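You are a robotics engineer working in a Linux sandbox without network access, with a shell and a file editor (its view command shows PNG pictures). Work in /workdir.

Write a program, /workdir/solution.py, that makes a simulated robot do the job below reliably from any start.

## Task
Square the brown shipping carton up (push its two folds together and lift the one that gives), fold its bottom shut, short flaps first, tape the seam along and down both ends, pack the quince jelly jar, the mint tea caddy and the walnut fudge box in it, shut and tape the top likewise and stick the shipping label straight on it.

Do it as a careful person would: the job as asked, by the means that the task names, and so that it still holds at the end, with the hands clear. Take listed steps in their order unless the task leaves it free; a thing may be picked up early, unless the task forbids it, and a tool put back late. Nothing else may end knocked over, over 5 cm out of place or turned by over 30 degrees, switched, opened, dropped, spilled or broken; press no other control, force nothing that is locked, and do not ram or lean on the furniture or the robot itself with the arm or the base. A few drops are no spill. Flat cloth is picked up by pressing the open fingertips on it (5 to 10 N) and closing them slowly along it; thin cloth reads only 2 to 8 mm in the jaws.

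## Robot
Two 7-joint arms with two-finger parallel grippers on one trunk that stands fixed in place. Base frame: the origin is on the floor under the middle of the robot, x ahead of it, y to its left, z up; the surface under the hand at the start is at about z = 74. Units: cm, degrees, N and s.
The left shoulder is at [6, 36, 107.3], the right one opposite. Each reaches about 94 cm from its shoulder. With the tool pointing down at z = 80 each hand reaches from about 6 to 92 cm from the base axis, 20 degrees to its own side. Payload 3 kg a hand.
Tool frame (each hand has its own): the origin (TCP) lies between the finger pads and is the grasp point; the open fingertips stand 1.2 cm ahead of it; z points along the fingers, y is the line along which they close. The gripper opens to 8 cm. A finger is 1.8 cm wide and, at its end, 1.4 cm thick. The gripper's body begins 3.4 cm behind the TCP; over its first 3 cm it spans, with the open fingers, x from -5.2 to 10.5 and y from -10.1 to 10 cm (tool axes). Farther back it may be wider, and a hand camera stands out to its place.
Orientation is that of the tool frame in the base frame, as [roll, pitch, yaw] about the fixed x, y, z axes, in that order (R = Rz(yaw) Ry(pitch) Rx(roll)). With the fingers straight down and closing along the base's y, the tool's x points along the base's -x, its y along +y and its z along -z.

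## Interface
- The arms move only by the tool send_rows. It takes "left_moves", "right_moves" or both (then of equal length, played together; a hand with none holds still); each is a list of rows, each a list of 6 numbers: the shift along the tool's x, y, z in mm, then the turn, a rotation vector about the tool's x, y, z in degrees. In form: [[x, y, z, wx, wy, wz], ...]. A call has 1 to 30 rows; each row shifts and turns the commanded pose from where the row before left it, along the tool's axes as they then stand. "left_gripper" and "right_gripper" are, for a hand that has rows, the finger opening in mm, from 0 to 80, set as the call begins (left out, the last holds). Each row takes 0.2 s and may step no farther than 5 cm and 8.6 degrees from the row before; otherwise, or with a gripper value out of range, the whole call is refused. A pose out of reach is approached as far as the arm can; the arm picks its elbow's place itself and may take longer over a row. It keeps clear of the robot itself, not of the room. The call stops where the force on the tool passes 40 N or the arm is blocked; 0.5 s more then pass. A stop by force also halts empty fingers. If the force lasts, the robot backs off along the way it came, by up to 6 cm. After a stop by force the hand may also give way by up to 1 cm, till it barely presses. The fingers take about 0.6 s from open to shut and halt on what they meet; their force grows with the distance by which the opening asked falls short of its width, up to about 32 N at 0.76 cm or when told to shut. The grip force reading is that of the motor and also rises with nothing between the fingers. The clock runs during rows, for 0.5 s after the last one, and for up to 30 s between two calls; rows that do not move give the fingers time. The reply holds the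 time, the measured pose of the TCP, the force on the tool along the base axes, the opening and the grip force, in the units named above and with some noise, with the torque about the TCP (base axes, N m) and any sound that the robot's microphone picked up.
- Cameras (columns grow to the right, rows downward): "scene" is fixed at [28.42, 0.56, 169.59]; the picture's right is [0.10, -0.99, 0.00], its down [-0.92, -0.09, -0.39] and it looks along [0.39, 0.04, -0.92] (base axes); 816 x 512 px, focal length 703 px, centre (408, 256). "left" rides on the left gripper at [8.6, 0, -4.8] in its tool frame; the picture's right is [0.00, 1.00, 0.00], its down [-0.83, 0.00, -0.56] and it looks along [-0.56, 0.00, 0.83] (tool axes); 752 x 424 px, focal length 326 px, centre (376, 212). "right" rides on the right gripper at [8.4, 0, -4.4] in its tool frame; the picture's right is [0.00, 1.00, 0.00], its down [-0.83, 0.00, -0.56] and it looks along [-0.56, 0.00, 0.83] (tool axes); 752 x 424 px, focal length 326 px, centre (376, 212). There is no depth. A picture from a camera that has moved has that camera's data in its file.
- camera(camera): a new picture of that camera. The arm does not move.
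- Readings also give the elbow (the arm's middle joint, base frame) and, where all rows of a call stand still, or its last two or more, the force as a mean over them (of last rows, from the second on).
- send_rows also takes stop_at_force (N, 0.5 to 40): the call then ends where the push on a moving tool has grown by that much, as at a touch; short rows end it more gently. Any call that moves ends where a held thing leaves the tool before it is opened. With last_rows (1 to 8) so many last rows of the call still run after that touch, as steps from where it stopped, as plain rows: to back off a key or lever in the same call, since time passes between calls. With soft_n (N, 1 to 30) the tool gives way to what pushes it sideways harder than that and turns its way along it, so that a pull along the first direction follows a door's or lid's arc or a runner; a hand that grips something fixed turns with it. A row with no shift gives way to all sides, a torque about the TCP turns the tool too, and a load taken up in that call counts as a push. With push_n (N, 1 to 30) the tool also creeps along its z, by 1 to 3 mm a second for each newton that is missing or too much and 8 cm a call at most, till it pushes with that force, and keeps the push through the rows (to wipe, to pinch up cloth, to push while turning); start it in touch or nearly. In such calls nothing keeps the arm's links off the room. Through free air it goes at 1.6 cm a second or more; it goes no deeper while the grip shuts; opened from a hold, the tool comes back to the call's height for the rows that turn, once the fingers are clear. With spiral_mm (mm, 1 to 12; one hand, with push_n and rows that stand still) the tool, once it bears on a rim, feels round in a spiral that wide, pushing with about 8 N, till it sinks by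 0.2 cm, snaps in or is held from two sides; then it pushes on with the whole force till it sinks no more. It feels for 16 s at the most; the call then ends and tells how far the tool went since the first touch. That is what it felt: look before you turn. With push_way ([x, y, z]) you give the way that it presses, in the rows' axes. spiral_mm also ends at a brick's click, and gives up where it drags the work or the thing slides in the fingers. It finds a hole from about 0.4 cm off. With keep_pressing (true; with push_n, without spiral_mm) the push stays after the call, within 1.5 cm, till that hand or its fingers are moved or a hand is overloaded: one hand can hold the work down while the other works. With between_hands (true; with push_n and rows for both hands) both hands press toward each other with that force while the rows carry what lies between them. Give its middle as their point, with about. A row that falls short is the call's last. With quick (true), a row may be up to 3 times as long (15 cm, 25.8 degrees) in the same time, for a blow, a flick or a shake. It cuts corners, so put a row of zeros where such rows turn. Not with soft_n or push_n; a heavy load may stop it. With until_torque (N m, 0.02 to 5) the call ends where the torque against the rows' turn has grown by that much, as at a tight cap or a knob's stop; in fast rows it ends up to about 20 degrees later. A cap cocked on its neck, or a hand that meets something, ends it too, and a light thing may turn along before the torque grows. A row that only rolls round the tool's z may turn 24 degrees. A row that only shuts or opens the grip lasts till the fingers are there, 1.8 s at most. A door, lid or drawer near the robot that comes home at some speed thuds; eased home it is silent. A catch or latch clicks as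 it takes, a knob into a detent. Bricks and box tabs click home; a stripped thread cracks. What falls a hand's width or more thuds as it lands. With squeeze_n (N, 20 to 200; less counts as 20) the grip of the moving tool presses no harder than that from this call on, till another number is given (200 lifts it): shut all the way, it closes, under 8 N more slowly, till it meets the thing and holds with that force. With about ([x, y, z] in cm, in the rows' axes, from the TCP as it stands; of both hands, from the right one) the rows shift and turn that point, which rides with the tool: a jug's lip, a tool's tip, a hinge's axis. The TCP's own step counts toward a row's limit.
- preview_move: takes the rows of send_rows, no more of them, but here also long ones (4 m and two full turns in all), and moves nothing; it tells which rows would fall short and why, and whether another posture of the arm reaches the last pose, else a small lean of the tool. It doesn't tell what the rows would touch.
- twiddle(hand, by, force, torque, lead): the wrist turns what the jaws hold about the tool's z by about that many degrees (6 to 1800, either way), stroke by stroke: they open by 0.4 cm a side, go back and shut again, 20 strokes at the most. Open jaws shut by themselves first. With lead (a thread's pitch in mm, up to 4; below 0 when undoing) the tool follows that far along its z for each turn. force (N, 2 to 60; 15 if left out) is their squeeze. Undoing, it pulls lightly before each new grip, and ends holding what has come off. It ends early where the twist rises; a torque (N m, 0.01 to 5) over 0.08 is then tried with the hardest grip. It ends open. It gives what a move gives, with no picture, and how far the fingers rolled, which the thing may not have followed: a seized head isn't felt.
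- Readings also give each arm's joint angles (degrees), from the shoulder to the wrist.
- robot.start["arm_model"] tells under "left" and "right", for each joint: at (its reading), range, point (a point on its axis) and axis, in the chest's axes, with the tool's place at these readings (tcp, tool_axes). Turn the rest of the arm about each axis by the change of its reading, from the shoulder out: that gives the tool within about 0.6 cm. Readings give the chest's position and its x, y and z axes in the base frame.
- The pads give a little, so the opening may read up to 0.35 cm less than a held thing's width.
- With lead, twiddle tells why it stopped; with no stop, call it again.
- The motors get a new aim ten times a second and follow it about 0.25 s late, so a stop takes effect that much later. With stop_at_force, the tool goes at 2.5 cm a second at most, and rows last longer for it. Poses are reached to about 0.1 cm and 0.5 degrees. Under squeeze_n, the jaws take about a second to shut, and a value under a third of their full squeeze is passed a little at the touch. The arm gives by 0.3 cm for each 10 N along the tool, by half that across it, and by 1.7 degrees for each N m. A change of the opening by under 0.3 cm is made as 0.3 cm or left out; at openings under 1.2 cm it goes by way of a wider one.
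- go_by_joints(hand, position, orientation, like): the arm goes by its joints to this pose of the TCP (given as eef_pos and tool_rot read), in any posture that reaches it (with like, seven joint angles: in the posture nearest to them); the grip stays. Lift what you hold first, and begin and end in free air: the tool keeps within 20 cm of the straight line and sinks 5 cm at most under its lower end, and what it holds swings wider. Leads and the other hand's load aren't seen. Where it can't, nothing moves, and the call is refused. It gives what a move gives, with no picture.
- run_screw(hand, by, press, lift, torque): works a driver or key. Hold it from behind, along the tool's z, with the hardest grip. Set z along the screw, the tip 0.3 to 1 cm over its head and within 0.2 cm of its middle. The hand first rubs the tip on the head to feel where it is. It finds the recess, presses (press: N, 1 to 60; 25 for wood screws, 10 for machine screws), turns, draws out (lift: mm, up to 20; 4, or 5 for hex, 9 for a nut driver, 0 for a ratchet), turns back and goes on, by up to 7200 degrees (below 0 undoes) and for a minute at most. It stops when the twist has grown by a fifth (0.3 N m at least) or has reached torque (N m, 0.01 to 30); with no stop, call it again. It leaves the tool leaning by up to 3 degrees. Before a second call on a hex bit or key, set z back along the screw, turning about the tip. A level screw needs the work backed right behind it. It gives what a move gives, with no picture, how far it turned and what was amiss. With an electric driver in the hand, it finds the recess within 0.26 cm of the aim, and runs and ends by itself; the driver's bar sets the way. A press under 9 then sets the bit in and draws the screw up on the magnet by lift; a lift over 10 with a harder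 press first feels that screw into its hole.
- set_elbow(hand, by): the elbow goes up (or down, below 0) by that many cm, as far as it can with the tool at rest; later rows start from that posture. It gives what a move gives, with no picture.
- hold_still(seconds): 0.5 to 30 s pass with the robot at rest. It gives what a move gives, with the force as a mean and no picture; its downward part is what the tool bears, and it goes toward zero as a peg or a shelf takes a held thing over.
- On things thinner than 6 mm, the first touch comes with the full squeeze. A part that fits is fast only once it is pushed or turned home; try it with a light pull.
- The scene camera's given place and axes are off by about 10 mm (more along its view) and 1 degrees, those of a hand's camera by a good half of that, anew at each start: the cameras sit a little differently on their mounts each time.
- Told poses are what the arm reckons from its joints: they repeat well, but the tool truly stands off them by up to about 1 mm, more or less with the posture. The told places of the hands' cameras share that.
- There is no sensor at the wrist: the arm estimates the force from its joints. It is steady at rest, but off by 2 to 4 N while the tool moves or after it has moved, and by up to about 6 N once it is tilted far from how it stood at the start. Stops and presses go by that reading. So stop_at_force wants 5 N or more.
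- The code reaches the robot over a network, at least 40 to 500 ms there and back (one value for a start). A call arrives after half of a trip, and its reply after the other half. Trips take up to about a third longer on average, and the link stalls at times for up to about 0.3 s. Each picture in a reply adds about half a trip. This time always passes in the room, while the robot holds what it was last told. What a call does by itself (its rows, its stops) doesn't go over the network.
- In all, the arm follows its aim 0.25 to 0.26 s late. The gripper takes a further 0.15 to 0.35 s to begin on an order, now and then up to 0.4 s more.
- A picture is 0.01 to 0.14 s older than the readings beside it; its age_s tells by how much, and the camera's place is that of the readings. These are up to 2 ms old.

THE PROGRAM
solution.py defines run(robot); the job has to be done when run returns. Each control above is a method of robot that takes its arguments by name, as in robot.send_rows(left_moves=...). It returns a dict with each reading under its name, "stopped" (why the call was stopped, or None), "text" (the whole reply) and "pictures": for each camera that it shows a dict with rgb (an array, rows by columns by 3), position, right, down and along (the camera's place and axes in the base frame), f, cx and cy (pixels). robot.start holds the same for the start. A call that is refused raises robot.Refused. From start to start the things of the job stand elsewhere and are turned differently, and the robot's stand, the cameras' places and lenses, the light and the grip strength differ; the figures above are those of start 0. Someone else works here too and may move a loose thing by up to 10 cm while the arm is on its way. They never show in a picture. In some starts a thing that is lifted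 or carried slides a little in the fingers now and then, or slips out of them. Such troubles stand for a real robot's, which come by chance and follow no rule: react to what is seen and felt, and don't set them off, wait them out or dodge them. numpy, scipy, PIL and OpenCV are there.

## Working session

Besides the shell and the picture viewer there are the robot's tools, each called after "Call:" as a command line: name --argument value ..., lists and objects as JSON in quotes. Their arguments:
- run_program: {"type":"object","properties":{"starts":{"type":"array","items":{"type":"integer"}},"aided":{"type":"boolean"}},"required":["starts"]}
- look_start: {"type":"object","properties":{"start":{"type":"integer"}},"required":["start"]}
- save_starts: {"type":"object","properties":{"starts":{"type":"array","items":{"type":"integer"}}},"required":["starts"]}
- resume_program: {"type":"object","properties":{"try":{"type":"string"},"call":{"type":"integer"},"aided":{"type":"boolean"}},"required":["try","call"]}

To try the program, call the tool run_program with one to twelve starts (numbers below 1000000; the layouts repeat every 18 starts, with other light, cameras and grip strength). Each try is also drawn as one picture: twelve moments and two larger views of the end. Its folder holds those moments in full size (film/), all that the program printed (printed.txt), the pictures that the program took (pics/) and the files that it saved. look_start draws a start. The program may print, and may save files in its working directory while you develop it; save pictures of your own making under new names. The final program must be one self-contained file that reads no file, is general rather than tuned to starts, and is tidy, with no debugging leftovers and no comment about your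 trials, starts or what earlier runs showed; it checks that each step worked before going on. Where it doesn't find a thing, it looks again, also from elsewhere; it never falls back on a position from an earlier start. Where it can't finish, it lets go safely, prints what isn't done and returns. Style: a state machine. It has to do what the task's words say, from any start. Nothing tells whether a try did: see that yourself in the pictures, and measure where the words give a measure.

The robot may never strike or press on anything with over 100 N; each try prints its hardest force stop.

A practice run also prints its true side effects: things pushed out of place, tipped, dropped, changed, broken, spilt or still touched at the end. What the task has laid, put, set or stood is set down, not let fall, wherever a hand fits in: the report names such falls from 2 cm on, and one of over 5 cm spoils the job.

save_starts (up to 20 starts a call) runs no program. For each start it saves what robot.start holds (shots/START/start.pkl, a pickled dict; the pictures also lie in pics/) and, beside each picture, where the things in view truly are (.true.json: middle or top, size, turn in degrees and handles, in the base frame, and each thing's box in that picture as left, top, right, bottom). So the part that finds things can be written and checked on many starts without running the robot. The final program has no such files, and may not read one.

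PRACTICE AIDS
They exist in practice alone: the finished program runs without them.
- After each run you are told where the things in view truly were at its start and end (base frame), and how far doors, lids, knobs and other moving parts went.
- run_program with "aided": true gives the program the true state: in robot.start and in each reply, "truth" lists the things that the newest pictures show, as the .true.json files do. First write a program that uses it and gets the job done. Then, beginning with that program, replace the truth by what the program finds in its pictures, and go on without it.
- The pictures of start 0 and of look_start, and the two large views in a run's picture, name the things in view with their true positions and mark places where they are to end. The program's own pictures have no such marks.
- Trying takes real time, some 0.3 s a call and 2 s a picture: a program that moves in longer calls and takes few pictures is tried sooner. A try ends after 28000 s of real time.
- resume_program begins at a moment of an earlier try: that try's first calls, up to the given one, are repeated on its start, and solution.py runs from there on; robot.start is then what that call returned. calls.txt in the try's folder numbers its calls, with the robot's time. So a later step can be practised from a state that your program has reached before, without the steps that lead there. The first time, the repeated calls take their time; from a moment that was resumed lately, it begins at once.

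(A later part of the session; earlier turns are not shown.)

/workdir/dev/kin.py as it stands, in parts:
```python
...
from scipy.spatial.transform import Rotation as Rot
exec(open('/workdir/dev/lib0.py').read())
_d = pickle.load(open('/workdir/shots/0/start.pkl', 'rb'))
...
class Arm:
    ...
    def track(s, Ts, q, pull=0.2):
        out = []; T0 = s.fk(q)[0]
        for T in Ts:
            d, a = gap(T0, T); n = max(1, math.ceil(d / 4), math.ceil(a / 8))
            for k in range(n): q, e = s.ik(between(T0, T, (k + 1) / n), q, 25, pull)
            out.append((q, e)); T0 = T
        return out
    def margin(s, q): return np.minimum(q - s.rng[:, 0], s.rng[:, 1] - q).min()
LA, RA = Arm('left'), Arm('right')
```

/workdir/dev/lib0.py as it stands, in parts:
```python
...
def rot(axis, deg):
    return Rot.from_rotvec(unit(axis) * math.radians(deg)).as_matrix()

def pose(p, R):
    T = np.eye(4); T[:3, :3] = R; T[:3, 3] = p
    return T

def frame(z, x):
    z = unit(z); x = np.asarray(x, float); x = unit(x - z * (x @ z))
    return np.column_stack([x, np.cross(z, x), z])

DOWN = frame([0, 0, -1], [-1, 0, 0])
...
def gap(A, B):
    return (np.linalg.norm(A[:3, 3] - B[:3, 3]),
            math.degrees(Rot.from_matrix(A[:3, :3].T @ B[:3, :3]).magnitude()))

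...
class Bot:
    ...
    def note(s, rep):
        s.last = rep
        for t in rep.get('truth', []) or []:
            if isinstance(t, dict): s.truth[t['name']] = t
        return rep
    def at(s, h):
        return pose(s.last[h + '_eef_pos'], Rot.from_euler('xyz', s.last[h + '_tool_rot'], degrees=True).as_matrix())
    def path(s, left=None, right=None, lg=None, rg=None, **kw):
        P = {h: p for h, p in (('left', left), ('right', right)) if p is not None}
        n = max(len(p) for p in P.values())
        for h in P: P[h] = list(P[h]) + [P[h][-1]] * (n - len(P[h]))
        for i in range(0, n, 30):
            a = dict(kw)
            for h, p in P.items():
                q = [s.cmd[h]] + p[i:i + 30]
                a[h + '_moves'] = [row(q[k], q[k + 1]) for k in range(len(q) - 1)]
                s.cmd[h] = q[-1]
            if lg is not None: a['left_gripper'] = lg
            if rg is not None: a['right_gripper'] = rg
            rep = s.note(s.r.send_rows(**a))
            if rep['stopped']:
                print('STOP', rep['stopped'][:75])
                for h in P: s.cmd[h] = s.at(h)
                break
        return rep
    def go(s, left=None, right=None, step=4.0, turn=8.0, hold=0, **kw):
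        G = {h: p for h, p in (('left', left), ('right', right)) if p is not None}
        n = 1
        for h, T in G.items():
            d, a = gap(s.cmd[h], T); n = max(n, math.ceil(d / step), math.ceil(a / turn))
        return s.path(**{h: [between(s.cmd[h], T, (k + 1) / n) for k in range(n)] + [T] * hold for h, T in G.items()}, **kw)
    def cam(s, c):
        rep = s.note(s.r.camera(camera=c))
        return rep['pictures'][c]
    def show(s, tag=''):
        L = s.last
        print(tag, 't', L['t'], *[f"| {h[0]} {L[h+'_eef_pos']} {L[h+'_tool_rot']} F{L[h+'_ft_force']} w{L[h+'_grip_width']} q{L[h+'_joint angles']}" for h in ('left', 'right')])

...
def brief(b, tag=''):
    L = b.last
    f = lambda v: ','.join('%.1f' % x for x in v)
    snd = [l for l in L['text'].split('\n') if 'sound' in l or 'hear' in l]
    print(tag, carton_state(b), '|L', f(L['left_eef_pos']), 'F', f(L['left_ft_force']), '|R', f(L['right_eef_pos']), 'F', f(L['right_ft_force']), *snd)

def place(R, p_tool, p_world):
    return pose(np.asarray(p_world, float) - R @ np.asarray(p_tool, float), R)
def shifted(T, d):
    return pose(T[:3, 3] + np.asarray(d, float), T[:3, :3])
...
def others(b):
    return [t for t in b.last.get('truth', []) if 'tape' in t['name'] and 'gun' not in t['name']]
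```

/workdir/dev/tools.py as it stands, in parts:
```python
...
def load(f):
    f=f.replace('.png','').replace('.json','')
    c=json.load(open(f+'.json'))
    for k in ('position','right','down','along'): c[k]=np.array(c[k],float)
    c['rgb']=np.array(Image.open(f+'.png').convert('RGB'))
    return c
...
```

View /workdir/tmp/m.png

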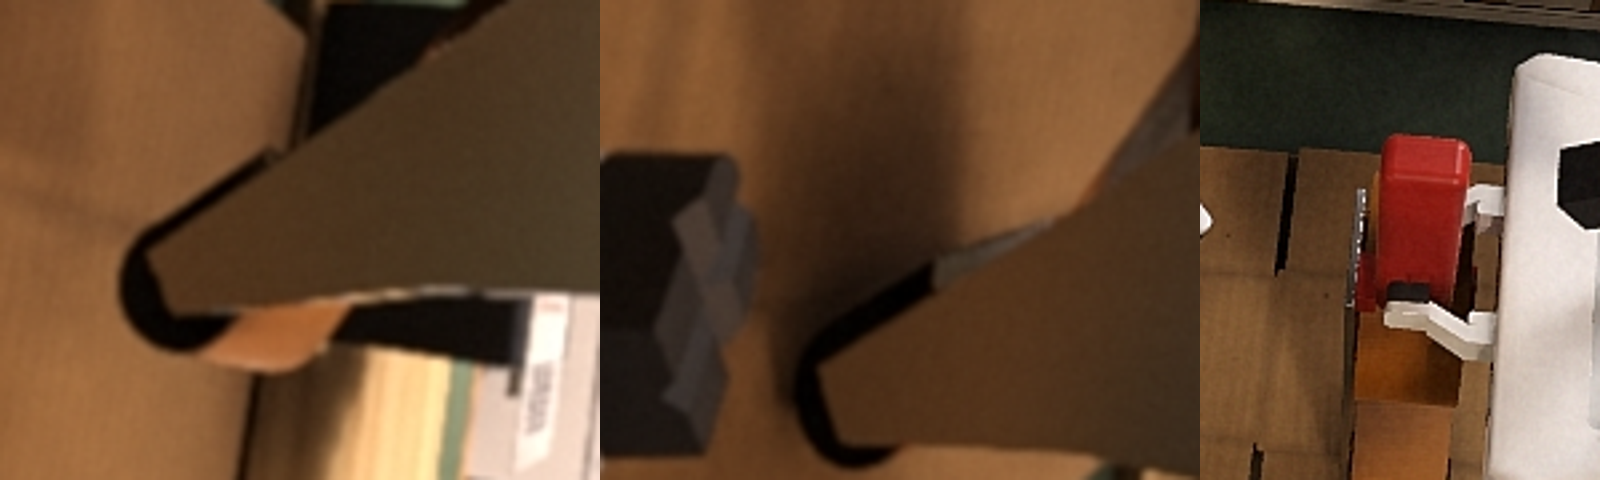

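```bash
cd /workdir; cat >> dev/lib0.py <<'EOF'

def resumed(robot):
    b = Bot.__new__(Bot); b.r = robot; b.truth = {}; b.note(robot.start); b.note(robot.hold_still(seconds=0.5))
    b.cmd = {h: b.at(h) for h in ('left', 'right')}
    return b
EOF
python3 - <<'EOF'
import re
s=open('/workdir/dev/lib0.py').read()
s=s.replace("""                for h in P: s.cmd[h] = s.at(h)
                break
""","""                for h in P: s.cmd[h] = s.at(h)
                break
            if any(gap(s.cmd[h], s.at(h))[0] > 3.5 for h in P) or 'short' in rep['text']:
                print('SHORT', rep['text'][:300])
                for h in P: s.cmd[h] = s.at(h)
                break
""")
s=s.replace("""        rep = s.note(s.r.camera(camera=c))
        return rep""","""        last = s.last; rep = s.note(s.r.camera(camera=c)); s.last = dict(last, truth=rep.get('truth'))
        return rep""")
open('/workdir/dev/lib0.py','w').write(s)
EOF
cat > dev/g2.py <<'EOF'
ROLLER = np.array([-19.4, -2.9, 0])
def st(b, tag):
    L = b.last
    print(tag, 'R', L['right_eef_pos'], 'F', L['right_ft_force'], 'T', L['right_wrist_torque'], 'C', b.truth['brown shipping carton']['centre'], [l for l in L['text'].split('\n') if 'sound' in l or 'hear' in l], others(b))
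def run(robot):
    b = resumed(robot)
    R0 = frame([0, 1, 0], [0, 0, 1])
    b.go(left=pose([55, 30, 105], DOWN))
    for y, n in ((8, 0), (1, 25), (-6, -30)):
        R = rot([0, 1, 0], n) @ R0
        b.go(right=place(R, ROLLER, [72, y, 80]), hold=2); st(b, 'above')
        b.go(right=place(R, ROLLER, [72, y, 74]), step=.4, stop_at_force=6); st(b, 'touch')
        T = shifted(b.cmd['right'], [0, 0, -.9])
        b.go(right=T, hold=3); st(b, 'press')
        b.go(right=shifted(T, [-12, 0, 0]), step=.5); st(b, 'pull')
        b.go(right=shifted(T, [-12, 0, 4]), step=.5); st(b, 'lift')
        b.cam('scene')
    b.go(right=shifted(T, [-12, -15, 15]), step=2); st(b, 'away')
    b.cam('scene')
EOF
cat dev/lib0.py dev/g2.py > solution.py
```

```text
(no output)
```

Call:
resume_program --try "runs/014_start0" --call 13 --aided true

```text
start 0: the program crashed; ended at 31 s after 3 calls; force stops 0; side effects: pc gun is still touched; picture: runs/016_start0/film.png
truly, at the start (base frame, cm): brown shipping carton middle [64.2, 11.5, 74.2], turned -90.0 degrees; quince jelly jar middle [81.8, 33.3, 78.7], turned 83.0 degrees; brown shipping carton inside top [59.7, 11.5, 81.8], turned -90.0 degrees; mint tea caddy middle [72.4, 34.5, 78.9], turned 83.0 degrees; walnut fudge box middle [62.9, 35.7, 77.2], turned 83.0 degrees; shipping label middle [70.7, -21.8, 82.7], turned -86.0 degrees; label feeder middle [73.3, -21.6, 78.9], turned -86.0 degrees; brown shipping carton back wall middle [64.2, -3.5, 75.1], turned to 178.0 degrees (shut 90.0, open 0.0); brown shipping carton back top flap middle [73.1, -3.5, 75.1], turned to 0.0 degrees (shut 90.0, open 0.0); red tape gun middle [63.2, -34.8, 78.1], turned 4.0 degrees; brown shipping carton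 back bottom flap middle [55.3, -3.5, 75.1], turned to 0.0 degrees (shut 90.0, open 0.0); mailing board middle [64.3, -29.5, 74.6], turned -86.0 degrees; brown shipping carton left bottom flap middle [55.7, 15.0, 74.8], turned to 0.0 degrees (shut 90.0, open 0.0); gift board middle [72.4, 34.5, 74.6], turned 83.0 degrees; brown shipping carton left wall middle [64.2, 15.0, 74.8], turned to 2.0 degrees (shut 90.0, open 0.0); brown shipping carton front bottom flap middle [55.3, 11.5, 74.2], turned to 0.0 degrees (shut 90.0, open 0.0)
truly, at the end (base frame, cm): quince jelly jar middle [81.8, 33.3, 78.7], turned 83.0 degrees; brown shipping carton inside top [59.7, 11.5, 81.8], turned -90.0 degrees; mint tea caddy middle [72.4, 34.5, 78.9], turned 83.0 degrees; walnut fudge box middle [62.9, 35.7, 77.2], turned 83.0 degrees; shipping label middle [70.7, -21.8, 82.7], turned -86.0 degrees; red tape gun middle [76.5, 8.1, 94.2], turned 157.0 degrees; brown shipping carton front top flap middle [73.1, 11.5, 74.2], turned to 0.0 degrees (shut 90.0, open 0.0); brown shipping carton left top flap middle [72.7, 15.0, 74.8], turned to 0.0 degrees (shut 90.0, open 0.0); brown shipping carton back top flap middle [73.1, -3.5, 75.1], turned to 0.0 degrees (shut 90.0, open 0.0); carton leaflet middle [96.2, 4.0, 87.3], turned -90.0 degrees; brown shipping carton left wall middle [64.2, 15.0, 74.8], turned to 2.0 degrees (shut 90.0, open 0.0); brown shipping carton back wall middle [64.2, -3.5, 75.1], turned to 178.0 degrees (shut 90.0, open 0.0); brown shipping carton left bottom flap middle [55.7, 15.0, 74.8], turned to 0.0 degrees (shut 90.0, open 0.0); brown shipping carton front bottom flap middle [55.3, 11.5, 74.2], turned to 0.0 degrees (shut 90.0, open 0.0); brown shipping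 carton back bottom flap middle [55.3, -3.5, 75.1], turned to 0.0 degrees (shut 90.0, open 0.0); gift board middle [72.4, 34.5, 74.6], turned 83.0 degrees
truly, parts that move: brown shipping carton back wall turns from 90 (shut) to 0 (open) degrees: 178 at the start, 178 to 178 on the way, 178 at the end; brown shipping carton back top flap turns from 90 (shut) to 0 (open) degrees: 0 at the start, 0 to 0 on the way, 0 at the end; brown shipping carton back bottom flap turns from 90 (shut) to 0 (open) degrees: 0 at the start, 0 to 0 on the way, 0 at the end; brown shipping carton left bottom flap turns from 90 (shut) to 0 (open) degrees: 0 at the start, 0 to 0 on the way, 0 at the end; brown shipping carton left wall turns from 90 (shut) to 0 (open) degrees: 2 at the start, 2 to 2 on the way, 2 at the end; brown shipping carton front bottom flap turns from 90 (shut) to 0 (open) degrees: 0 at the start, 0 to 0 on the way, 0 at the end; brown shipping carton left top flap turns from 90 (shut) to 0 (open) degrees: 0 at the start, 0 to 0 on the way, 0 at the end; brown shipping carton front top flap turns from 90 (shut) to 0 (open) degrees: 0 at the start, 0 to 0 on the way, 0 at the end
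Traceback (most recent call last):
  File "solution.py", line 134, in run
    b.go(right=place(R, ROLLER, [72, y, 80]), hold=2); st(b, 'above')
                                                       ~~^^^^^^^^^^^^
  File "solution.py", line 127, in st
    print(tag, 'R', L['right_eef_pos'], 'F', L['right_ft_force'], 'T', L['right_wrist_torque'], 'C', b.truth['brown shipping carton']['centre'], [l for l in L['text'].split('\n') if 'sound' in l or 'hear' in l], others(b))
                                                                                                     ~~~~~~~^^^^^^^^^^^^^^^^^^^^^^^^^
KeyError: 'brown shipping carton'
```

```bash
cd /workdir; sed -i "s/b.truth\['brown shipping carton'\]\['centre'\]/carton_state(b)[:26]/" dev/g2.py; cat dev/lib0.py dev/g2.py > solution.py; cat dev/kin.py
```

```text
import pickle, math, numpy as np
from scipy.spatial.transform import Rotation as Rot
exec(open('/workdir/dev/lib0.py').read())
_d = pickle.load(open('/workdir/shots/0/start.pkl', 'rb'))
CHEST = np.array(_d['chest position'])
def _rod(a, t):
    K = np.array([[0, -a[2], a[1]], [a[2], 0, -a[0]], [-a[1], a[0], 0]])
    return np.eye(3) + math.sin(t) * K + (1 - math.cos(t)) * K @ K
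class Arm:
    def __init__(s, h):
        m = _d['arm_model'][h]; s.h = h
        s.q0 = np.array(m['at']); s.rng = np.array(m['range'])
        s.P = np.array(m['point']) + CHEST; s.A = np.array([unit(a) for a in m['axis']])
        U, _, V = np.linalg.svd(np.array(m['tool_axes']).T)
        s.T0 = pose(np.array(m['tcp']) + CHEST, U @ V)
    def fk(s, q):
        R = np.eye(3); t = np.zeros(3); P = []; A = []
        for i in range(7):
            P.append(R @ s.P[i] + t); A.append(R @ s.A[i])
            Ri = _rod(s.A[i], math.radians(q[i] - s.q0[i]))
            t = R @ (s.P[i] - Ri @ s.P[i]) + t; R = R @ Ri
        return pose(R @ s.T0[:3, 3] + t, R @ s.T0[:3, :3]), np.array(P), np.array(A)
    def ik(s, T, q, it=80, pull=0.0):
        q = np.array(q, float); mid = s.rng.mean(1); half = (s.rng[:, 1] - s.rng[:, 0]) / 2
        for k in range(it):
            F, P, A = s.fk(q)
            e = np.r_[(T[:3, 3] - F[:3, 3]) / 30, Rot.from_matrix(T[:3, :3] @ F[:3, :3].T).as_rotvec()]
            if np.linalg.norm(e) < 1e-3 and (k > 10 or not pull): break
            J = np.vstack([np.cross(A, F[:3, 3] - P).T / 30, A.T])
            W = np.ones(7)
            for _ in range(2):
                Jw = J * W; Ji = Jw.T @ np.linalg.inv(Jw @ Jw.T + 1e-4 * np.eye(6))
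                x = (q - mid) / half
                dq = W * (Ji @ e + (np.eye(7) - Ji @ Jw) @ (-pull * x ** 9))
                dq = np.degrees(dq); dq *= min(1, 15 / (np.abs(dq).max() + 1e-9))
                bad = (q + dq < s.rng[:, 0]) | (q + dq > s.rng[:, 1])
                if not bad.any(): break
                W[bad] = 0.02
            q = np.clip(q + dq, s.rng[:, 0], s.rng[:, 1])
        F = s.fk(q)[0]
        return q, gap(F, T)
    def track(s, Ts, q, pull=0.2):
        out = []; T0 = s.fk(q)[0]
        for T in Ts:
            d, a = gap(T0, T); n = max(1, math.ceil(d / 4), math.ceil(a / 8))
            for k in range(n): q, e = s.ik(between(T0, T, (k + 1) / n), q, 25, pull)
            out.append((q, e)); T0 = T
        return out
    def margin(s, q): return np.minimum(q - s.rng[:, 0], s.rng[:, 1] - q).min()
LA, RA = Arm('left'), Arm('right')
```

Call:
resume_program --try "runs/014_start0" --call 13 --aided true

```text
start 0: the program ran to its end; ended at 74 s after 22 calls; force stops 0; side effects: pc gun is still touched; picture: runs/017_start0/film.png
truly, at the start (base frame, cm): brown shipping carton middle [64.2, 11.5, 74.2], turned -90.0 degrees; quince jelly jar middle [81.8, 33.3, 78.7], turned 83.0 degrees; brown shipping carton inside top [59.7, 11.5, 81.8], turned -90.0 degrees; mint tea caddy middle [72.4, 34.5, 78.9], turned 83.0 degrees; walnut fudge box middle [62.9, 35.7, 77.2], turned 83.0 degrees; shipping label middle [70.7, -21.8, 82.7], turned -86.0 degrees; label feeder middle [73.3, -21.6, 78.9], turned -86.0 degrees; brown shipping carton back wall middle [64.2, -3.5, 75.1], turned to 178.0 degrees (shut 90.0, open 0.0); brown shipping carton back top flap middle [73.1, -3.5, 75.1], turned to 0.0 degrees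 (shut 90.0, open 0.0); red tape gun middle [63.2, -34.8, 78.1], turned 4.0 degrees; brown shipping carton back bottom flap middle [55.3, -3.5, 75.1], turned to 0.0 degrees (shut 90.0, open 0.0); mailing board middle [64.3, -29.5, 74.6], turned -86.0 degrees; brown shipping carton left bottom flap middle [55.7, 15.0, 74.8], turned to 0.0 degrees (shut 90.0, open 0.0); gift board middle [72.4, 34.5, 74.6], turned 83.0 degrees; brown shipping carton left wall middle [64.2, 15.0, 74.8], turned to 2.0 degrees (shut 90.0, open 0.0); brown shipping carton front bottom flap middle [55.3, 11.5, 74.2], turned to 0.0 degrees (shut 90.0, open 0.0)
truly, at the end (base frame, cm): quince jelly jar middle [81.8, 33.3, 78.7], turned 83.0 degrees; brown shipping carton inside top [59.7, 11.5, 81.8], turned -90.0 degrees; mint tea caddy middle [72.4, 34.5, 78.9], turned 83.0 degrees; walnut fudge box middle [62.9, 35.7, 77.2], turned 83.0 degrees; shipping label middle [70.7, -21.8, 82.7], turned -86.0 degrees; red tape gun middle [56.9, -20.8, 105.2], turned 0.0 degrees; brown shipping carton left bottom flap middle [55.7, 15.0, 74.8], turned to 0.0 degrees (shut 90.0, open 0.0); brown shipping carton left wall middle [64.2, 15.0, 74.8], turned to 2.0 degrees (shut 90.0, open 0.0); gift board middle [72.4, 34.5, 74.6], turned 83.0 degrees; brown shipping carton front bottom flap middle [55.3, 11.5, 74.2], turned to 0.0 degrees (shut 90.0, open 0.0); label feeder middle [73.3, -21.6, 78.9], turned -86.0 degrees; mailing board middle [64.3, -29.5, 74.6], turned -86.0 degrees; brown shipping carton back bottom flap middle [55.3, -3.5, 75.1], turned to 0.4 degrees (shut 90.0, open 0.0); brown shipping carton left top flap middle [72.7, 15.0, 74.8], turned to 0.2 degrees (shut 90.0, open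 0.0); brown shipping carton back wall middle [64.2, -3.5, 75.1], turned to 178.0 degrees (shut 90.0, open 0.0); brown shipping carton front top flap middle [73.1, 11.5, 74.2], turned to 0.0 degrees (shut 90.0, open 0.0)
truly, parts that move: brown shipping carton back wall turns from 90 (shut) to 0 (open) degrees: 178 at the start, 178 to 178 on the way, 178 at the end; brown shipping carton back top flap turns from 90 (shut) to 0 (open) degrees: 0 at the start, 0 to 0.5 on the way, 0.4 at the end; brown shipping carton back bottom flap turns from 90 (shut) to 0 (open) degrees: 0 at the start, 0 to 0.4 on the way, 0.4 at the end; brown shipping carton left bottom flap turns from 90 (shut) to 0 (open) degrees: 0 at the start, 0 to 0 on the way, 0 at the end; brown shipping carton left wall turns from 90 (shut) to 0 (open) degrees: 2 at the start, 2 to 2 on the way, 2 at the end; brown shipping carton front bottom flap turns from 90 (shut) to 0 (open) degrees: 0 at the start, 0 to 0 on the way, 0 at the end; brown shipping carton left top flap turns from 90 (shut) to 0 (open) degrees: 0 at the start, 0 to 0.2 on the way, 0.2 at the end; brown shipping carton front top flap turns from 90 (shut) to 0 (open) degrees: 0 at the start, 0 to 0 on the way, 0 at the end
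above R [74.82, 7.96, 99.41] F [4.7, 2.1, -2.5] T [-0.29, 0.11, 0.21] C C? W -,178,2 B 0,-,0,0 T 0 [] []
STOP stopped in row 11 (right hand): the force on the tool changed by as much as
touch R [74.94, 7.98, 95.79] F [3.3, 1.3, 0.2] T [-0.7, 0.12, 0.26] C C? W -,178,2 B 0,-,0,0 T 0 [] []
press R [74.97, 8.03, 95.77] F [3.3, 0.2, 13.9] T [-0.86, 0.38, 0.09] C C? W -,178,2 B 0,-,0,0 T 0 [] []
pull R [62.98, 8.09, 95.81] F [6.8, 0.9, 16.4] T [-0.71, 0.31, 0.36] C C? W -,178,2 B 0,-,0,0 T 0 [] []
lift R [62.86, 7.97, 98.91] F [2.2, -0.2, -5.3] T [-0.13, 0.18, -0.06] C C? W -,178,2 B 0,-,0,0 T 0 [] []
above R [82.75, 1.0, 96.35] F [1.0, 1.9, -0.7] T [-0.49, 0.06, -0.06] C C? W -,178,2 B 0,-,-,0 T 0 [] []
STOP stopped in row 12 (right hand): the force on the tool changed by as much as
touch R [82.84, 0.93, 92.44] F [2.6, 1.1, -0.9] T [-0.33, 0.21, 0.06] C C? W -,178,2 B 0,-,0,0 T 0 [] []
press R [82.84, 0.97, 91.98] F [4.8, 0.9, 5.9] T [-0.31, 0.91, 0.33] C C? W -,178,2 B 0,-,0,0 T 0 [] []
pull R [70.78, 1.09, 91.71] F [3.1, 1.9, 4.8] T [-0.2, 0.76, -0.01] C C? W -,178,2 B 0,-,0,0 T 0 [] []
lift R [70.7, 1.0, 95.38] F [1.7, 1.2, -3.6] T [-0.31, -0.13, -0.05] C C? W -,178,2 B 0,-,0,0 T 0 [] []
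above R [64.66, -5.93, 98.01] F [2.5, 1.5, -2.5] T [-0.49, 0.34, 0.06] C C? W -,178,2 B 0,-,0,0 T 0 [] []
STOP stopped in row 11 (right hand): the force on the tool changed by as much as
touch R [64.77, -5.95, 94.59] F [3.8, 2.9, 1.2] T [-0.47, 0.2, 0.2] C C? W -,178,2 B 0,-,0,0 T 0 [] []
press R [64.76, -5.9, 94.28] F [-0.7, 1.8, 15.1] T [-0.47, -0.61, -0.18] C C? W -,178,2 B 0,-,0,0 T 0 [] []
pull R [52.77, -5.94, 94.13] F [5.1, 1.0, 7.4] T [-0.29, -0.64, 0.2] C C? W -,178,2 B 0,-,0,0 T 0 [] []
lift R [52.64, -5.98, 97.81] F [3.4, 2.1, -4.6] T [-0.16, 0.35, 0.04] C C? W -,178,2 B 0,-,0,0 T - [] []
away R [52.81, -20.99, 108.76] F [1.7, 1.5, -2.1] T [-0.54, 0.3, -0.07] C C? W -,178,2 B 0,-,0,0 T 0 [] []
```

```bash
cd /workdir; python3 -c "
from PIL import Image; import glob
f=sorted(glob.glob('runs/017_start0/pics/*scene.png'));print(f)
Image.open(f[-1]).crop((220,150,620,420)).resize((800,540),Image.BICUBIC).save('tmp/m.png')"
```

```text
['runs/017_start0/pics/028_scene.png', 'runs/017_start0/pics/036_scene.png', 'runs/017_start0/pics/044_scene.png', 'runs/017_start0/pics/046_scene.png']
```

View /workdir/tmp/m.png

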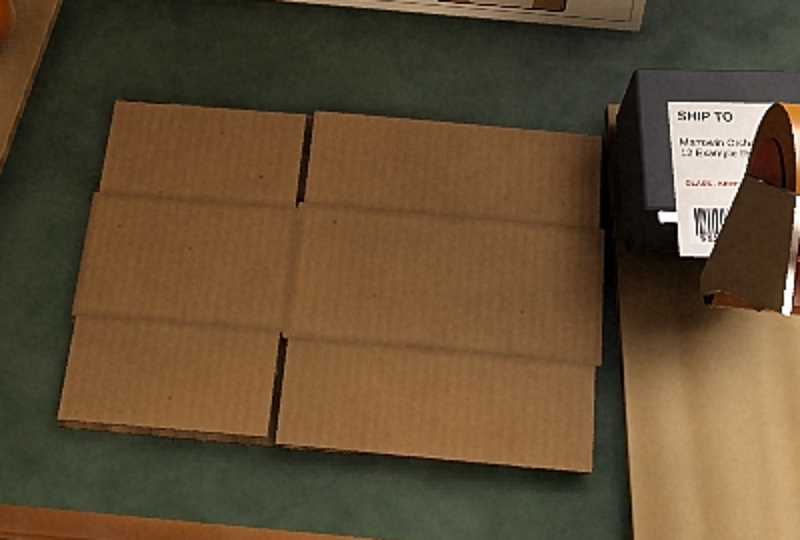

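```bash
cd /workdir; cat > tmp/k1.py <<'EOF'
import sys; sys.path.insert(0,'dev')
from kin import *
print(LA.rng.tolist())
def hands(c, a, o, al=28, half=11):
    out={}
    for h,s in (('left',1),('right',-1)):
        z=-s*a*math.cos(math.radians(al))-o*math.sin(math.radians(al))
        out[h]=place(frame(z,o),[0.7,0,1.2],c+s*a*half)
    return out
Y=np.array([0,1.,0])
for c in ([60,-8,86],[60,8,86],[72,0,86],[55,0,86]):
  for yaw in (0,45,-45):
    a=rot([0,0,1],yaw)@Y
    res={}
    for h,A in (('left',LA),('right',RA)):
        Ts=[hands(np.array(c,float),a,rot(a,t)@np.array([0,0,1.]))[h] for t in (0,-45,-90,-45,0,45,90)]
        r=A.track(Ts,A.q0)
        res[h]=' '.join('%d'%A.margin(q) if e[0]<.3 and e[1]<2 else 'X' for q,e in r)
    print(c,yaw,res)
# taping poses
RL=np.array([-19.4,-2.9,0])
for yaw in (90,60,45,30,0):
  for c in ([62,0],[68,-8],[68,8],[58,8]):
    d=rot([0,0,1],yaw)@Y; w=np.cross([0,0,1],d); out=[]
    for top in (91.7,84.5):
      Ts=[]
      for s,dz,lean in ((-12,-5,0),(-12,1,0),(0,1,20),(12,1,60),(12,-6,60),(12,-6,30)):
        up=np.array([0,0,1.])*math.cos(math.radians(lean))+d*math.sin(math.radians(lean))
        Ts.append(place(frame(-w,up),RL,np.r_[c,top+dz]+d*s))
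      r=RA.track([pose([62,-15,104],frame([0,1,0],[-1,0,0]))]+Ts,RA.q0)[1:]
      out.append(' '.join('%d'%RA.margin(q) if e[0]<.3 and e[1]<2 else 'X' for q,e in r))
    print('tape',yaw,c,out)
EOF
python3 tmp/k1.py; python3 -c "
import json
for t in json.load(open('shots/6/pics/000_scene.true.json'))['things']: print(t['name'],t.get('centre'),t.get('yaw'))"
```

```text
[[-164.0, 164.0], [-99.0, 99.0], [-164.0, 164.0], [6.0, 174.0], [-164.0, 164.0], [-33.0, 179.0], [-209.0, 119.0]]
[60, -8, 86] 0 {'left': '58 48 36 51 58 29 X', 'right': '53 44 43 44 53 36 2'}
[60, -8, 86] 45 {'left': '0 X X X 0 22 18', 'right': '34 42 34 42 34 X X'}
[60, -8, 86] -45 {'left': '21 37 30 38 21 X X', 'right': '19 X 17 X 19 28 19'}
[60, 8, 86] 0 {'left': '53 44 43 44 53 36 2', 'right': '58 48 36 51 58 29 X'}
[60, 8, 86] 45 {'left': '19 X 17 X 19 28 20', 'right': '21 37 30 38 21 X X'}
[60, 8, 86] -45 {'left': '34 42 34 42 34 X X', 'right': '0 X X X 0 22 18'}
[72, 0, 86] 0 {'left': '53 55 49 54 52 21 X', 'right': '53 55 49 54 52 21 X'}
[72, 0, 86] 45 {'left': '19 X X X 18 39 9', 'right': 'X X X X X X X'}
[72, 0, 86] -45 {'left': 'X X X X X X X', 'right': '18 X X X 18 39 9'}
[55, 0, 86] 0 {'left': '45 38 36 38 45 37 2', 'right': '45 38 35 38 45 37 2'}
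[55, 0, 86] 45 {'left': '1 X X X 2 22 19', 'right': '44 49 41 49 44 X X'}
[55, 0, 86] -45 {'left': '44 49 40 49 44 X X', 'right': '1 X X X 2 22 20'}
tape 90 [62, 0] ['52 56 53 13 15 26', '46 51 53 15 20 28']
tape 90 [68, -8] ['42 46 61 17 19 31', '35 41 61 19 23 33']
tape 90 [68, 8] ['X X 28 3 0 5', 'X 11 X X X X']
tape 90 [58, 8] ['54 59 53 17 19 28', '48 53 52 19 23 31']
tape 60 [62, 0] ['47 49 25 X 0 2', '46 47 24 0 9 8']
tape 60 [68, -8] ['56 58 38 4 5 16', '55 57 37 5 12 23']
tape 60 [68, 8] ['51 55 26 X X 2', '49 52 24 X 7 7']
tape 60 [58, 8] ['38 40 14 X X X', '37 39 12 0 4 1']
tape 45 [62, 0] ['25 28 0 X X X', '25 26 0 X 1 X']
tape 45 [68, -8] ['38 41 15 X X X', '37 39 14 0 5 1']
tape 45 [68, 8] ['25 28 0 X X X', '25 26 X X 0 X']
tape 45 [58, 8] ['13 15 X X X X', '14 14 X X 0 0']
tape 30 [62, 0] ['1 2 X 0 X X', '3 1 X X X X']
tape 30 [68, -8] ['15 17 X X X X', '16 15 X X 0 X']
tape 30 [68, 8] ['X X X 5 0 X', '0 X X X X X']
tape 30 [58, 8] ['X X X 8 0 X', 'X X X X X X']
tape 0 [62, 0] ['X X X X X X', 'X X X X X X']
tape 0 [68, -8] ['X X X X X X', 'X X X X X X']
tape 0 [68, 8] ['X X X X X X', 'X X X X X X']
tape 0 [58, 8] ['X X X X X X', 'X X X X X X']
brown shipping carton [69.2, 1.5, 74.2] -90.0
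quince jelly jar [60.0, 26.1, 78.7] -101.0
brown shipping carton inside None -90.0
mint tea caddy [69.3, 24.3, 78.9] -101.0
walnut fudge box [78.6, 22.5, 77.2] -101.0
shipping label [77.7, -34.9, 82.7] -90.0
brown shipping carton back bottom flap [60.3, -13.5, 75.1] None
gift board [69.3, 24.3, 74.6] -101.0
brown shipping carton back wall [69.2, -13.5, 75.1] None
brown shipping carton front bottom flap [60.3, 1.5, 74.2] None
brown shipping carton left bottom flap [60.7, 5.0, 74.8] None
brown shipping carton back top flap [78.1, -13.5, 75.1] None
brown shipping carton left wall [69.2, 5.0, 74.8] None
label feeder [80.3, -34.9, 78.9] -90.0
brown shipping carton front top flap [78.1, 1.5, 74.2] None
mailing board [70.6, -42.1, 74.6] -90.0
```

```bash
cd /workdir; cat >> dev/lib0.py <<'EOF'

UP = np.array([0, 0, 1.])
def clamp_pose(c, a, o, half, al=28):
    out = {}
    for h, s in (('left', 1), ('right', -1)):
        z = -s * a * math.cos(math.radians(al)) - o * math.sin(math.radians(al))
        out[h] = place(frame(z, o), [0.7, 0, 1.2], np.asarray(c) + s * a * half)
    return out
def both(P):
    return {h: [p[h] for p in P] for h in ('left', 'right')}
def look(b):
    b.cam('scene')
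EOF
cat > dev/f1.py <<'EOF'
def run(robot):
    b = resumed(robot); b.cam('scene')
    C = b.truth['brown shipping carton']; y = math.radians(C['yaw'] + 180)
    a = np.array([math.cos(y), math.sin(y), 0]); c = np.array(C['centre']) + [0, 0, 11]
    o = rot(a, -45) @ UP
    b.go(**clamp_pose(c + [0, 0, 14], a, o, 16), lg=40, rg=40); b.show()
    b.go(**clamp_pose(c, a, o, 13), step=2); brief(b, 'beside')
    b.go(**clamp_pose(c, a, o, 10), step=.3, stop_at_force=5); brief(b, 'touch')
    tip = {h: (b.at(h) @ [.7, 0, 1.2, 1])[:3] for h in ('left', 'right')}
    half = (tip['left'] - tip['right']) @ a / 2; print('half', half)
    half -= .6
    b.go(**clamp_pose(c, a, o, half), step=.3, hold=3); brief(b, 'squeeze'); b.cam('scene')
    b.go(**clamp_pose(c + [0, 0, 7], a, o, half), step=1, hold=3); brief(b, 'lift')
    for t in (0, 45):
        P = [clamp_pose(c + [0, 0, 7], a, rot(a, t - 45 + 5 * (k + 1)) @ UP, half) for k in range(9)]
        b.path(**both(P)); brief(b, 'roll')
    b.cam('scene')
    o = rot(a, 45) @ UP
    b.go(**clamp_pose([c[0], c[1], 86.6], a, o, half), step=.5, hold=3); brief(b, 'down')
    b.go(**clamp_pose([c[0], c[1], 86.6], a, o, 14), step=.5); brief(b, 'free')
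    b.go(**clamp_pose([c[0], c[1], 100], a, o, 20), step=3)
    b.go(left=pose([55, 32, 110], DOWN), right=pose([55, -32, 110], DOWN)); b.cam('scene'); brief(b, 'end')
EOF
cat dev/lib0.py dev/f1.py > solution.py
```

```text
(no output)
```

Call:
resume_program --try "runs/013_start6" --call 47 --aided true

```text
start 6: the program crashed; ended at 128 s after 2 calls; force stops 0; side effects: none; picture: runs/018_start6/film.png
truly, at the start (base frame, cm): brown shipping carton middle [69.2, 1.5, 74.2], turned -90.0 degrees; quince jelly jar middle [60.0, 26.1, 78.7], turned -101.0 degrees; brown shipping carton inside top [64.7, 1.5, 81.8], turned -90.0 degrees; mint tea caddy middle [69.3, 24.3, 78.9], turned -101.0 degrees; walnut fudge box middle [78.6, 22.5, 77.2], turned -101.0 degrees; shipping label middle [77.7, -34.9, 82.7], turned -90.0 degrees; brown shipping carton back bottom flap middle [60.3, -13.5, 75.1], turned to 0.0 degrees (shut 90.0, open 0.0); gift board middle [69.3, 24.3, 74.6], turned -101.0 degrees; brown shipping carton back wall middle [69.2, -13.5, 75.1], turned to 178.0 degrees (shut 90.0, open 0.0); brown shipping carton front bottom flap middle [60.3, 1.5, 74.2], turned to 0.0 degrees (shut 90.0, open 0.0); brown shipping carton left bottom flap middle [60.7, 5.0, 74.8], turned to 0.0 degrees (shut 90.0, open 0.0); brown shipping carton back top flap middle [78.1, -13.5, 75.1], turned to 0.0 degrees (shut 90.0, open 0.0); brown shipping carton left wall middle [69.2, 5.0, 74.8], turned to 2.0 degrees (shut 90.0, open 0.0); label feeder middle [80.3, -34.9, 78.9], turned -90.0 degrees; brown shipping carton front top flap middle [78.1, 1.5, 74.2], turned to 0.0 degrees (shut 90.0, open 0.0); mailing board middle [70.6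, -42.1, 74.6], turned -90.0 degrees
truly, at the end (base frame, cm): brown shipping carton middle [68.6, -6.6, 74.2], turned -92.0 degrees; quince jelly jar middle [60.0, 26.1, 78.7], turned -101.0 degrees; mint tea caddy middle [69.3, 24.3, 78.9], turned -101.0 degrees; walnut fudge box middle [78.6, 22.6, 77.2], turned -101.0 degrees; shipping label middle [77.7, -34.9, 82.7], turned -90.0 degrees; brown shipping carton back wall middle [68.6, -6.9, 89.5], turned to 91.0 degrees (shut 90.0, open 0.0); brown shipping carton left wall middle [69.0, 4.4, 81.9], turned to 89.0 degrees (shut 90.0, open 0.0); brown shipping carton back top flap middle [77.5, -7.2, 89.5], turned to 0.0 degrees (shut 90.0, open 0.0); brown shipping carton back bottom flap middle [59.7, -6.6, 89.5], turned to 0.0 degrees (shut 90.0, open 0.0); brown shipping carton left top flap middle [77.5, 4.1, 81.9], turned to 0.7 degrees (shut 90.0, open 0.0); brown shipping carton left bottom flap middle [60.5, 4.7, 81.9], turned to 0.0 degrees (shut 90.0, open 0.0); brown shipping carton right bottom flap middle [59.8, -17.6, 81.8], turned to -0.0 degrees (shut 90.0, open 0.0); brown shipping carton front top flap middle [77.5, -6.9, 74.2], turned to 0.6 degrees (shut 90.0, open 0.0); brown shipping carton front bottom flap middle [59.8, -6.3, 74.2], turned to 0.2 degrees (shut 90.0, open 0.0); brown shipping carton right wall middle [68.2, -17.9, 81.9], turned to 89.0 degrees (shut 90.0, open 0.0); brown shipping carton right top flap middle [76.7, -18.2, 81.8], turned to 0.0 degrees (shut 90.0, open 0.0)
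truly, parts that move: brown shipping carton back bottom flap turns from 90 (shut) to 0 (open) degrees: 0 at the start, 0 to 0 on the way, 0 at the end; brown shipping carton back wall turns from 90 (shut) to 0 (open) degrees: 178 at the start, 45 to 178 on the way, 91 at the end; brown shipping carton front bottom flap turns from 90 (shut) to 0 (open) degrees: 0 at the start, 0 to 0.2 on the way, 0.2 at the end; brown shipping carton left bottom flap turns from 90 (shut) to 0 (open) degrees: 0 at the start, 0 to 0 on the way, 0 at the end; brown shipping carton back top flap turns from 90 (shut) to 0 (open) degrees: 0 at the start, 0 to 0 on the way, 0 at the end; brown shipping carton left wall turns from 90 (shut) to 0 (open) degrees: 2 at the start, 2 to 135 on the way, 89 at the end; brown shipping carton front top flap turns from 90 (shut) to 0 (open) degrees: 0 at the start, 0 to 0.6 on the way, 0.6 at the end; brown shipping carton right wall turns from 90 (shut) to 0 (open) degrees: 96.5 at the start, 89 to 135 on the way, 89 at the end
Traceback (most recent call last):
  File "solution.py", line 138, in run
    C = b.truth['brown shipping carton']; y = math.radians(C['yaw'] + 180)
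        ~~~~~~~^^^^^^^^^^^^^^^^^^^^^^^^^
KeyError: 'brown shipping carton'
```

```bash
cd /workdir; python3 - <<'EOF'
s=open('dev/f1.py').read()
s=s.replace("C = b.truth['brown shipping carton'];","C = dict(centre=[68.6, -6.7, 74.2], yaw=-92);")
open('dev/f1.py','w').write(s)
EOF
cat dev/lib0.py dev/f1.py > solution.py
```

```text
(no output)
```

Call:
resume_program --try "runs/013_start6" --call 47 --aided true

```text
start 6: the program ran to its end; ended at 160 s after 16 calls; force stops 0; side effects: none; picture: runs/019_start6/film.png
truly, at the start (base frame, cm): brown shipping carton middle [69.2, 1.5, 74.2], turned -90.0 degrees; quince jelly jar middle [60.0, 26.1, 78.7], turned -101.0 degrees; brown shipping carton inside top [64.7, 1.5, 81.8], turned -90.0 degrees; mint tea caddy middle [69.3, 24.3, 78.9], turned -101.0 degrees; walnut fudge box middle [78.6, 22.5, 77.2], turned -101.0 degrees; shipping label middle [77.7, -34.9, 82.7], turned -90.0 degrees; brown shipping carton back bottom flap middle [60.3, -13.5, 75.1], turned to 0.0 degrees (shut 90.0, open 0.0); gift board middle [69.3, 24.3, 74.6], turned -101.0 degrees; brown shipping carton back wall middle [69.2, -13.5, 75.1], turned to 178.0 degrees (shut 90.0, open 0.0); brown shipping carton front bottom flap middle [60.3, 1.5, 74.2], turned to 0.0 degrees (shut 90.0, open 0.0); brown shipping carton left bottom flap middle [60.7, 5.0, 74.8], turned to 0.0 degrees (shut 90.0, open 0.0); brown shipping carton back top flap middle [78.1, -13.5, 75.1], turned to 0.0 degrees (shut 90.0, open 0.0); brown shipping carton left wall middle [69.2, 5.0, 74.8], turned to 2.0 degrees (shut 90.0, open 0.0); label feeder middle [80.3, -34.9, 78.9], turned -90.0 degrees; brown shipping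 carton front top flap middle [78.1, 1.5, 74.2], turned to 0.0 degrees (shut 90.0, open 0.0); mailing board middle [70.6, -42.1, 74.6], turned -90.0 degrees
truly, at the end (base frame, cm): brown shipping carton middle [64.6, -4.4, 74.2], turned -95.0 degrees; quince jelly jar middle [60.0, 26.1, 78.7], turned -101.0 degrees; mint tea caddy middle [69.3, 24.3, 78.9], turned -101.0 degrees; walnut fudge box middle [78.6, 22.6, 77.2], turned -101.0 degrees; shipping label middle [77.7, -36.3, 82.7], turned -90.0 degrees; brown shipping carton right bottom flap middle [55.1, -16.0, 81.7], turned to -0.0 degrees (shut 90.0, open 0.0); brown shipping carton right wall middle [63.5, -16.7, 81.8], turned to 81.4 degrees (shut 90.0, open 0.0); brown shipping carton back bottom flap middle [55.5, -5.9, 89.4], turned to 0.3 degrees (shut 90.0, open 0.0); brown shipping carton back wall middle [64.4, -6.6, 89.4], turned to 98.6 degrees (shut 90.0, open 0.0); brown shipping carton right top flap middle [72.0, -17.3, 81.8], turned to 1.2 degrees (shut 90.0, open 0.0); brown shipping carton back top flap middle [73.2, -7.4, 89.4], turned to 0.1 degrees (shut 90.0, open 0.0); brown shipping carton left bottom flap middle [56.9, 6.3, 81.8], turned to 0.0 degrees (shut 90.0, open 0.0); gift board middle [69.3, 24.3, 74.6], turned -101.0 degrees; red tape gun middle [69.2, -48.6, 78.1], turned 0.0 degrees; brown shipping carton left wall middle [65.4, 5.6, 81.8], turned to 81.4 degrees (shut 90.0, open 0.0); mailing board middle [70.7, -43.4, 74.6], turned -90.0 degrees
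truly, parts that move: brown shipping carton back bottom flap turns from 90 (shut) to 0 (open) degrees: 0 at the start, 0 to 0.3 on the way, 0.3 at the end; brown shipping carton back wall turns from 90 (shut) to 0 (open) degrees: 178 at the start, 90.7 to 178 on the way, 98.6 at the end; brown shipping carton front bottom flap turns from 90 (shut) to 0 (open) degrees: 0 at the start, 0 to 0.2 on the way, 0.1 at the end; brown shipping carton left bottom flap turns from 90 (shut) to 0 (open) degrees: 0 at the start, 0 to 0 on the way, 0 at the end; brown shipping carton back top flap turns from 90 (shut) to 0 (open) degrees: 0 at the start, 0 to 0.1 on the way, 0.1 at the end; brown shipping carton left wall turns from 90 (shut) to 0 (open) degrees: 2 at the start, 2 to 89.3 on the way, 81.4 at the end; brown shipping carton front top flap turns from 90 (shut) to 0 (open) degrees: 0 at the start, 0 to 1.4 on the way, 1.2 at the end; brown shipping carton left top flap turns from 90 (shut) to 0 (open) degrees: 0.7 at the start, 0.7 to 6.2 on the way, 1.4 at the end
 t 132.5 | l [69.13, 10.7, 99.16] [-115.3, -38.6, -144.8] F[2.1, -1.3, 1.2] w4.0 q[-23.9, 28.4, 40.9, 112.9, 86.4, 40.9, -1.7] | r [68.09, -24.08, 99.21] [114.9, -38.4, 141.0] F[-2.0, 1.4, 0.3] w4.0 q[0.0, 18.0, -2.2, 119.8, 92.2, 62.5, -3.5]
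beside C[68.6,-6.6,74.2] y-92 t0 W 89,91,89 B 0,0,-,0 T 0,0,-,0 |L 69.1,7.7,85.2 F 1.6,-0.9,1.1 |R 68.2,-21.1,85.2 F -2.3,1.6,0.7
STOP stopped in row 8 (left hand): the force on the tool changed by as much as w
touch C[68.7,-6.5,74.2] y-91 t0 W 89,90,89 B 0,0,0,0 T 0,0,0,0 |L 69.0,6.2,85.2 F 1.2,0.0,0.1 |R 68.3,-19.5,85.2 F -2.7,1.5,-0.9
half 11.481768279565483
squeeze C[68.7,-6.5,74.2] y-91 t0 W 89,90,89 B 0,0,0,0 T 0,0,0,0 |L 69.2,6.1,85.2 F 3.0,9.6,-0.2 |R 68.2,-19.6,85.2 F -1.8,-6.5,-0.4
lift C[68.5,-6.5,75.4] y-92 t0 W 89,90,89 B 0,0,0,0 T 0,0,0,0 |L 69.2,6.1,92.1 F 1.7,5.9,-1.6 |R 68.2,-19.5,92.1 F -1.5,-4.8,-1.7
roll C[64.1,-6.2,77.3] y-90 t15 W 88,91,88 B 0,0,0,0 T 0,0,1,0 |L 69.2,6.1,92.1 F 0.4,7.4,0.3 |R 68.3,-19.6,92.2 F -0.2,-6.9,0.2
roll C[66.0,-5.0,74.2] y-88 t0 W 83,96,83 B 0,0,0,0 T 0,0,1,0 |L 69.1,5.6,92.3 F -1.1,-1.2,2.2 |R 68.2,-19.0,92.2 F -1.6,2.1,0.4
down C[64.8,-4.4,74.2] y-94 t0 W 80,99,80 B 0,0,0,0 T 6,1,1,0 |L 69.3,6.2,86.6 F 1.1,7.1,3.9 |R 68.5,-19.6,87.7 F -2.0,-9.0,24.3
free C[64.6,-4.4,74.2] y-95 t0 W 81,98,81 B 0,0,-,0 T 1,1,1,0 |L 69.2,8.7,86.6 F -0.6,-3.3,0.9 |R 68.1,-21.4,87.0 F 0.0,11.9,9.0
end C[64.6,-4.4,74.2] y-95 t0 W 81,98,81 B 0,0,-,0 T -,1,-,0 |L 55.1,32.0,110.0 F 0.6,-0.4,-0.2 |R 55.1,-32.0,110.0 F 2.7,0.3,0.4
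```

```bash
cd /workdir; ls runs/019_start6/pics runs/019_start6/film; tail -18 runs/019_start6/calls.txt | tr '\n' ';'; python3 -c "
from PIL import Image; import glob
f=sorted(glob.glob('runs/019_start6/pics/*scene.png'))
M=Image.new('RGB',(1300,480))
for i,k in enumerate(f[1:3]): M.paste(Image.open(k).crop((200,0,850,480)),(650*i,0))
M.save('tmp/m.png')"
```

```text
runs/019_start6/film:
00_95s.png
01_126s.png
02_127s.png
03_127s.png
04_135s.png
05_139s.png
06_147s.png
07_148s.png
08_156s.png
09_156s.png
10_160s.png
11_160s.png

runs/019_start6/pics:
069_scene.json
069_scene.png
075_scene.json
075_scene.png
080_scene.json
080_scene.png
086_scene.json
086_scene.png
46 94.9 s hold_still;47 125.7 s hold_still;48 126.9 s hold_still;49 127.2 s camera;50 132.5 s send_rows;51 134.8 s send_rows;52 137.2 s send_rows;53 139.1 s send_rows;54 139.4 s camera;55 142.3 s send_rows;56 144.8 s send_rows;57 147.3 s send_rows;58 147.6 s camera;59 151.5 s send_rows;60 153.8 s send_rows;61 155.5 s send_rows;62 159.7 s send_rows;63 159.9 s camera;
```

View /workdir/tmp/m.png

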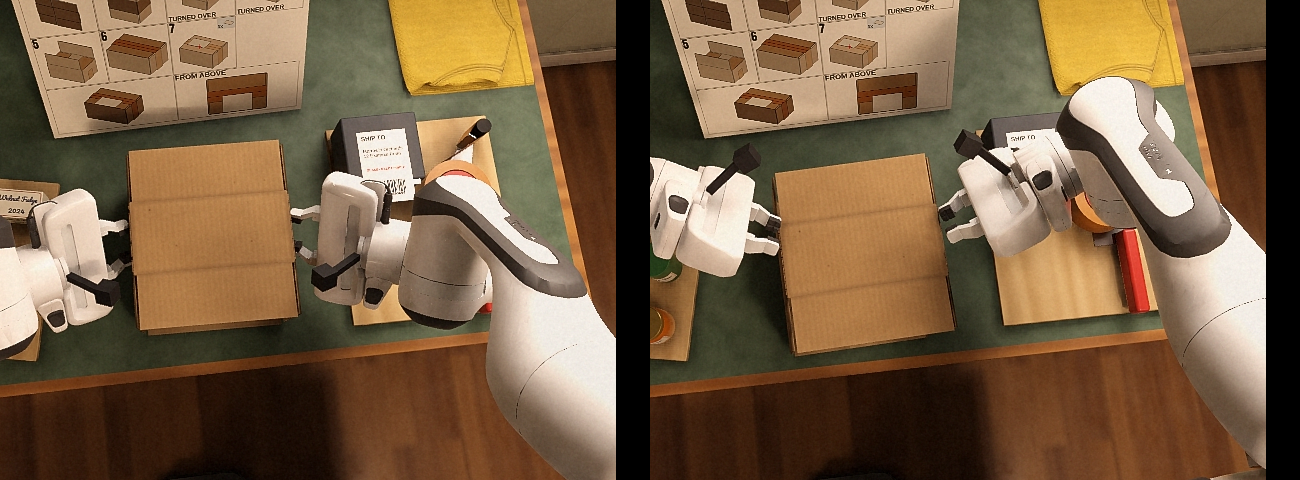

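```bash
cd /workdir; cat > dev/f2.py <<'EOF'
def run(robot):
    b = resumed(robot); b.cam('scene')
    y = math.radians(88); a = np.array([math.cos(y), math.sin(y), 0]); c = np.array([68.6, -6.7, 85.2])
    o = rot(a, -45) @ UP; half = 11.48 - 1.3
    b.go(**clamp_pose(c, a, o, half), step=.3, hold=5); brief(b, 'squeeze')
    for dz in (1, 2, 4, 7):
        b.go(**clamp_pose(c + [0, 0, dz], a, o, half), step=.5, hold=5); brief(b, 'lift')
    b.note(robot.hold_still(seconds=3)); brief(b, 'wait')
    for t in (0, 45):
        P = [clamp_pose(c + [0, 0, 7], a, rot(a, t - 45 + 5 * (k + 1)) @ UP, half) for k in range(9)]
        b.path(**both(P)); b.cam('scene'); brief(b, 'roll')
    o = rot(a, 45) @ UP
    c = np.array([c[0] - 2, c[1] + 1, 86.6])
    b.go(**clamp_pose(c + [0, 0, 3], a, o, half), step=1); brief(b, 'down')
    b.go(**clamp_pose(c, a, o, half), step=.5, hold=3); brief(b, 'down')
    b.go(**clamp_pose(c, a, o, 13), step=.5); brief(b, 'free')
    b.go(**clamp_pose(c + [0, 0, 14], a, o, 18), step=3)
    b.go(left=pose([55, 32, 110], DOWN), right=pose([55, -32, 110], DOWN)); b.cam('scene'); brief(b, 'end')
EOF
cat dev/lib0.py dev/f2.py > solution.py
```

```text
(no output)
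```

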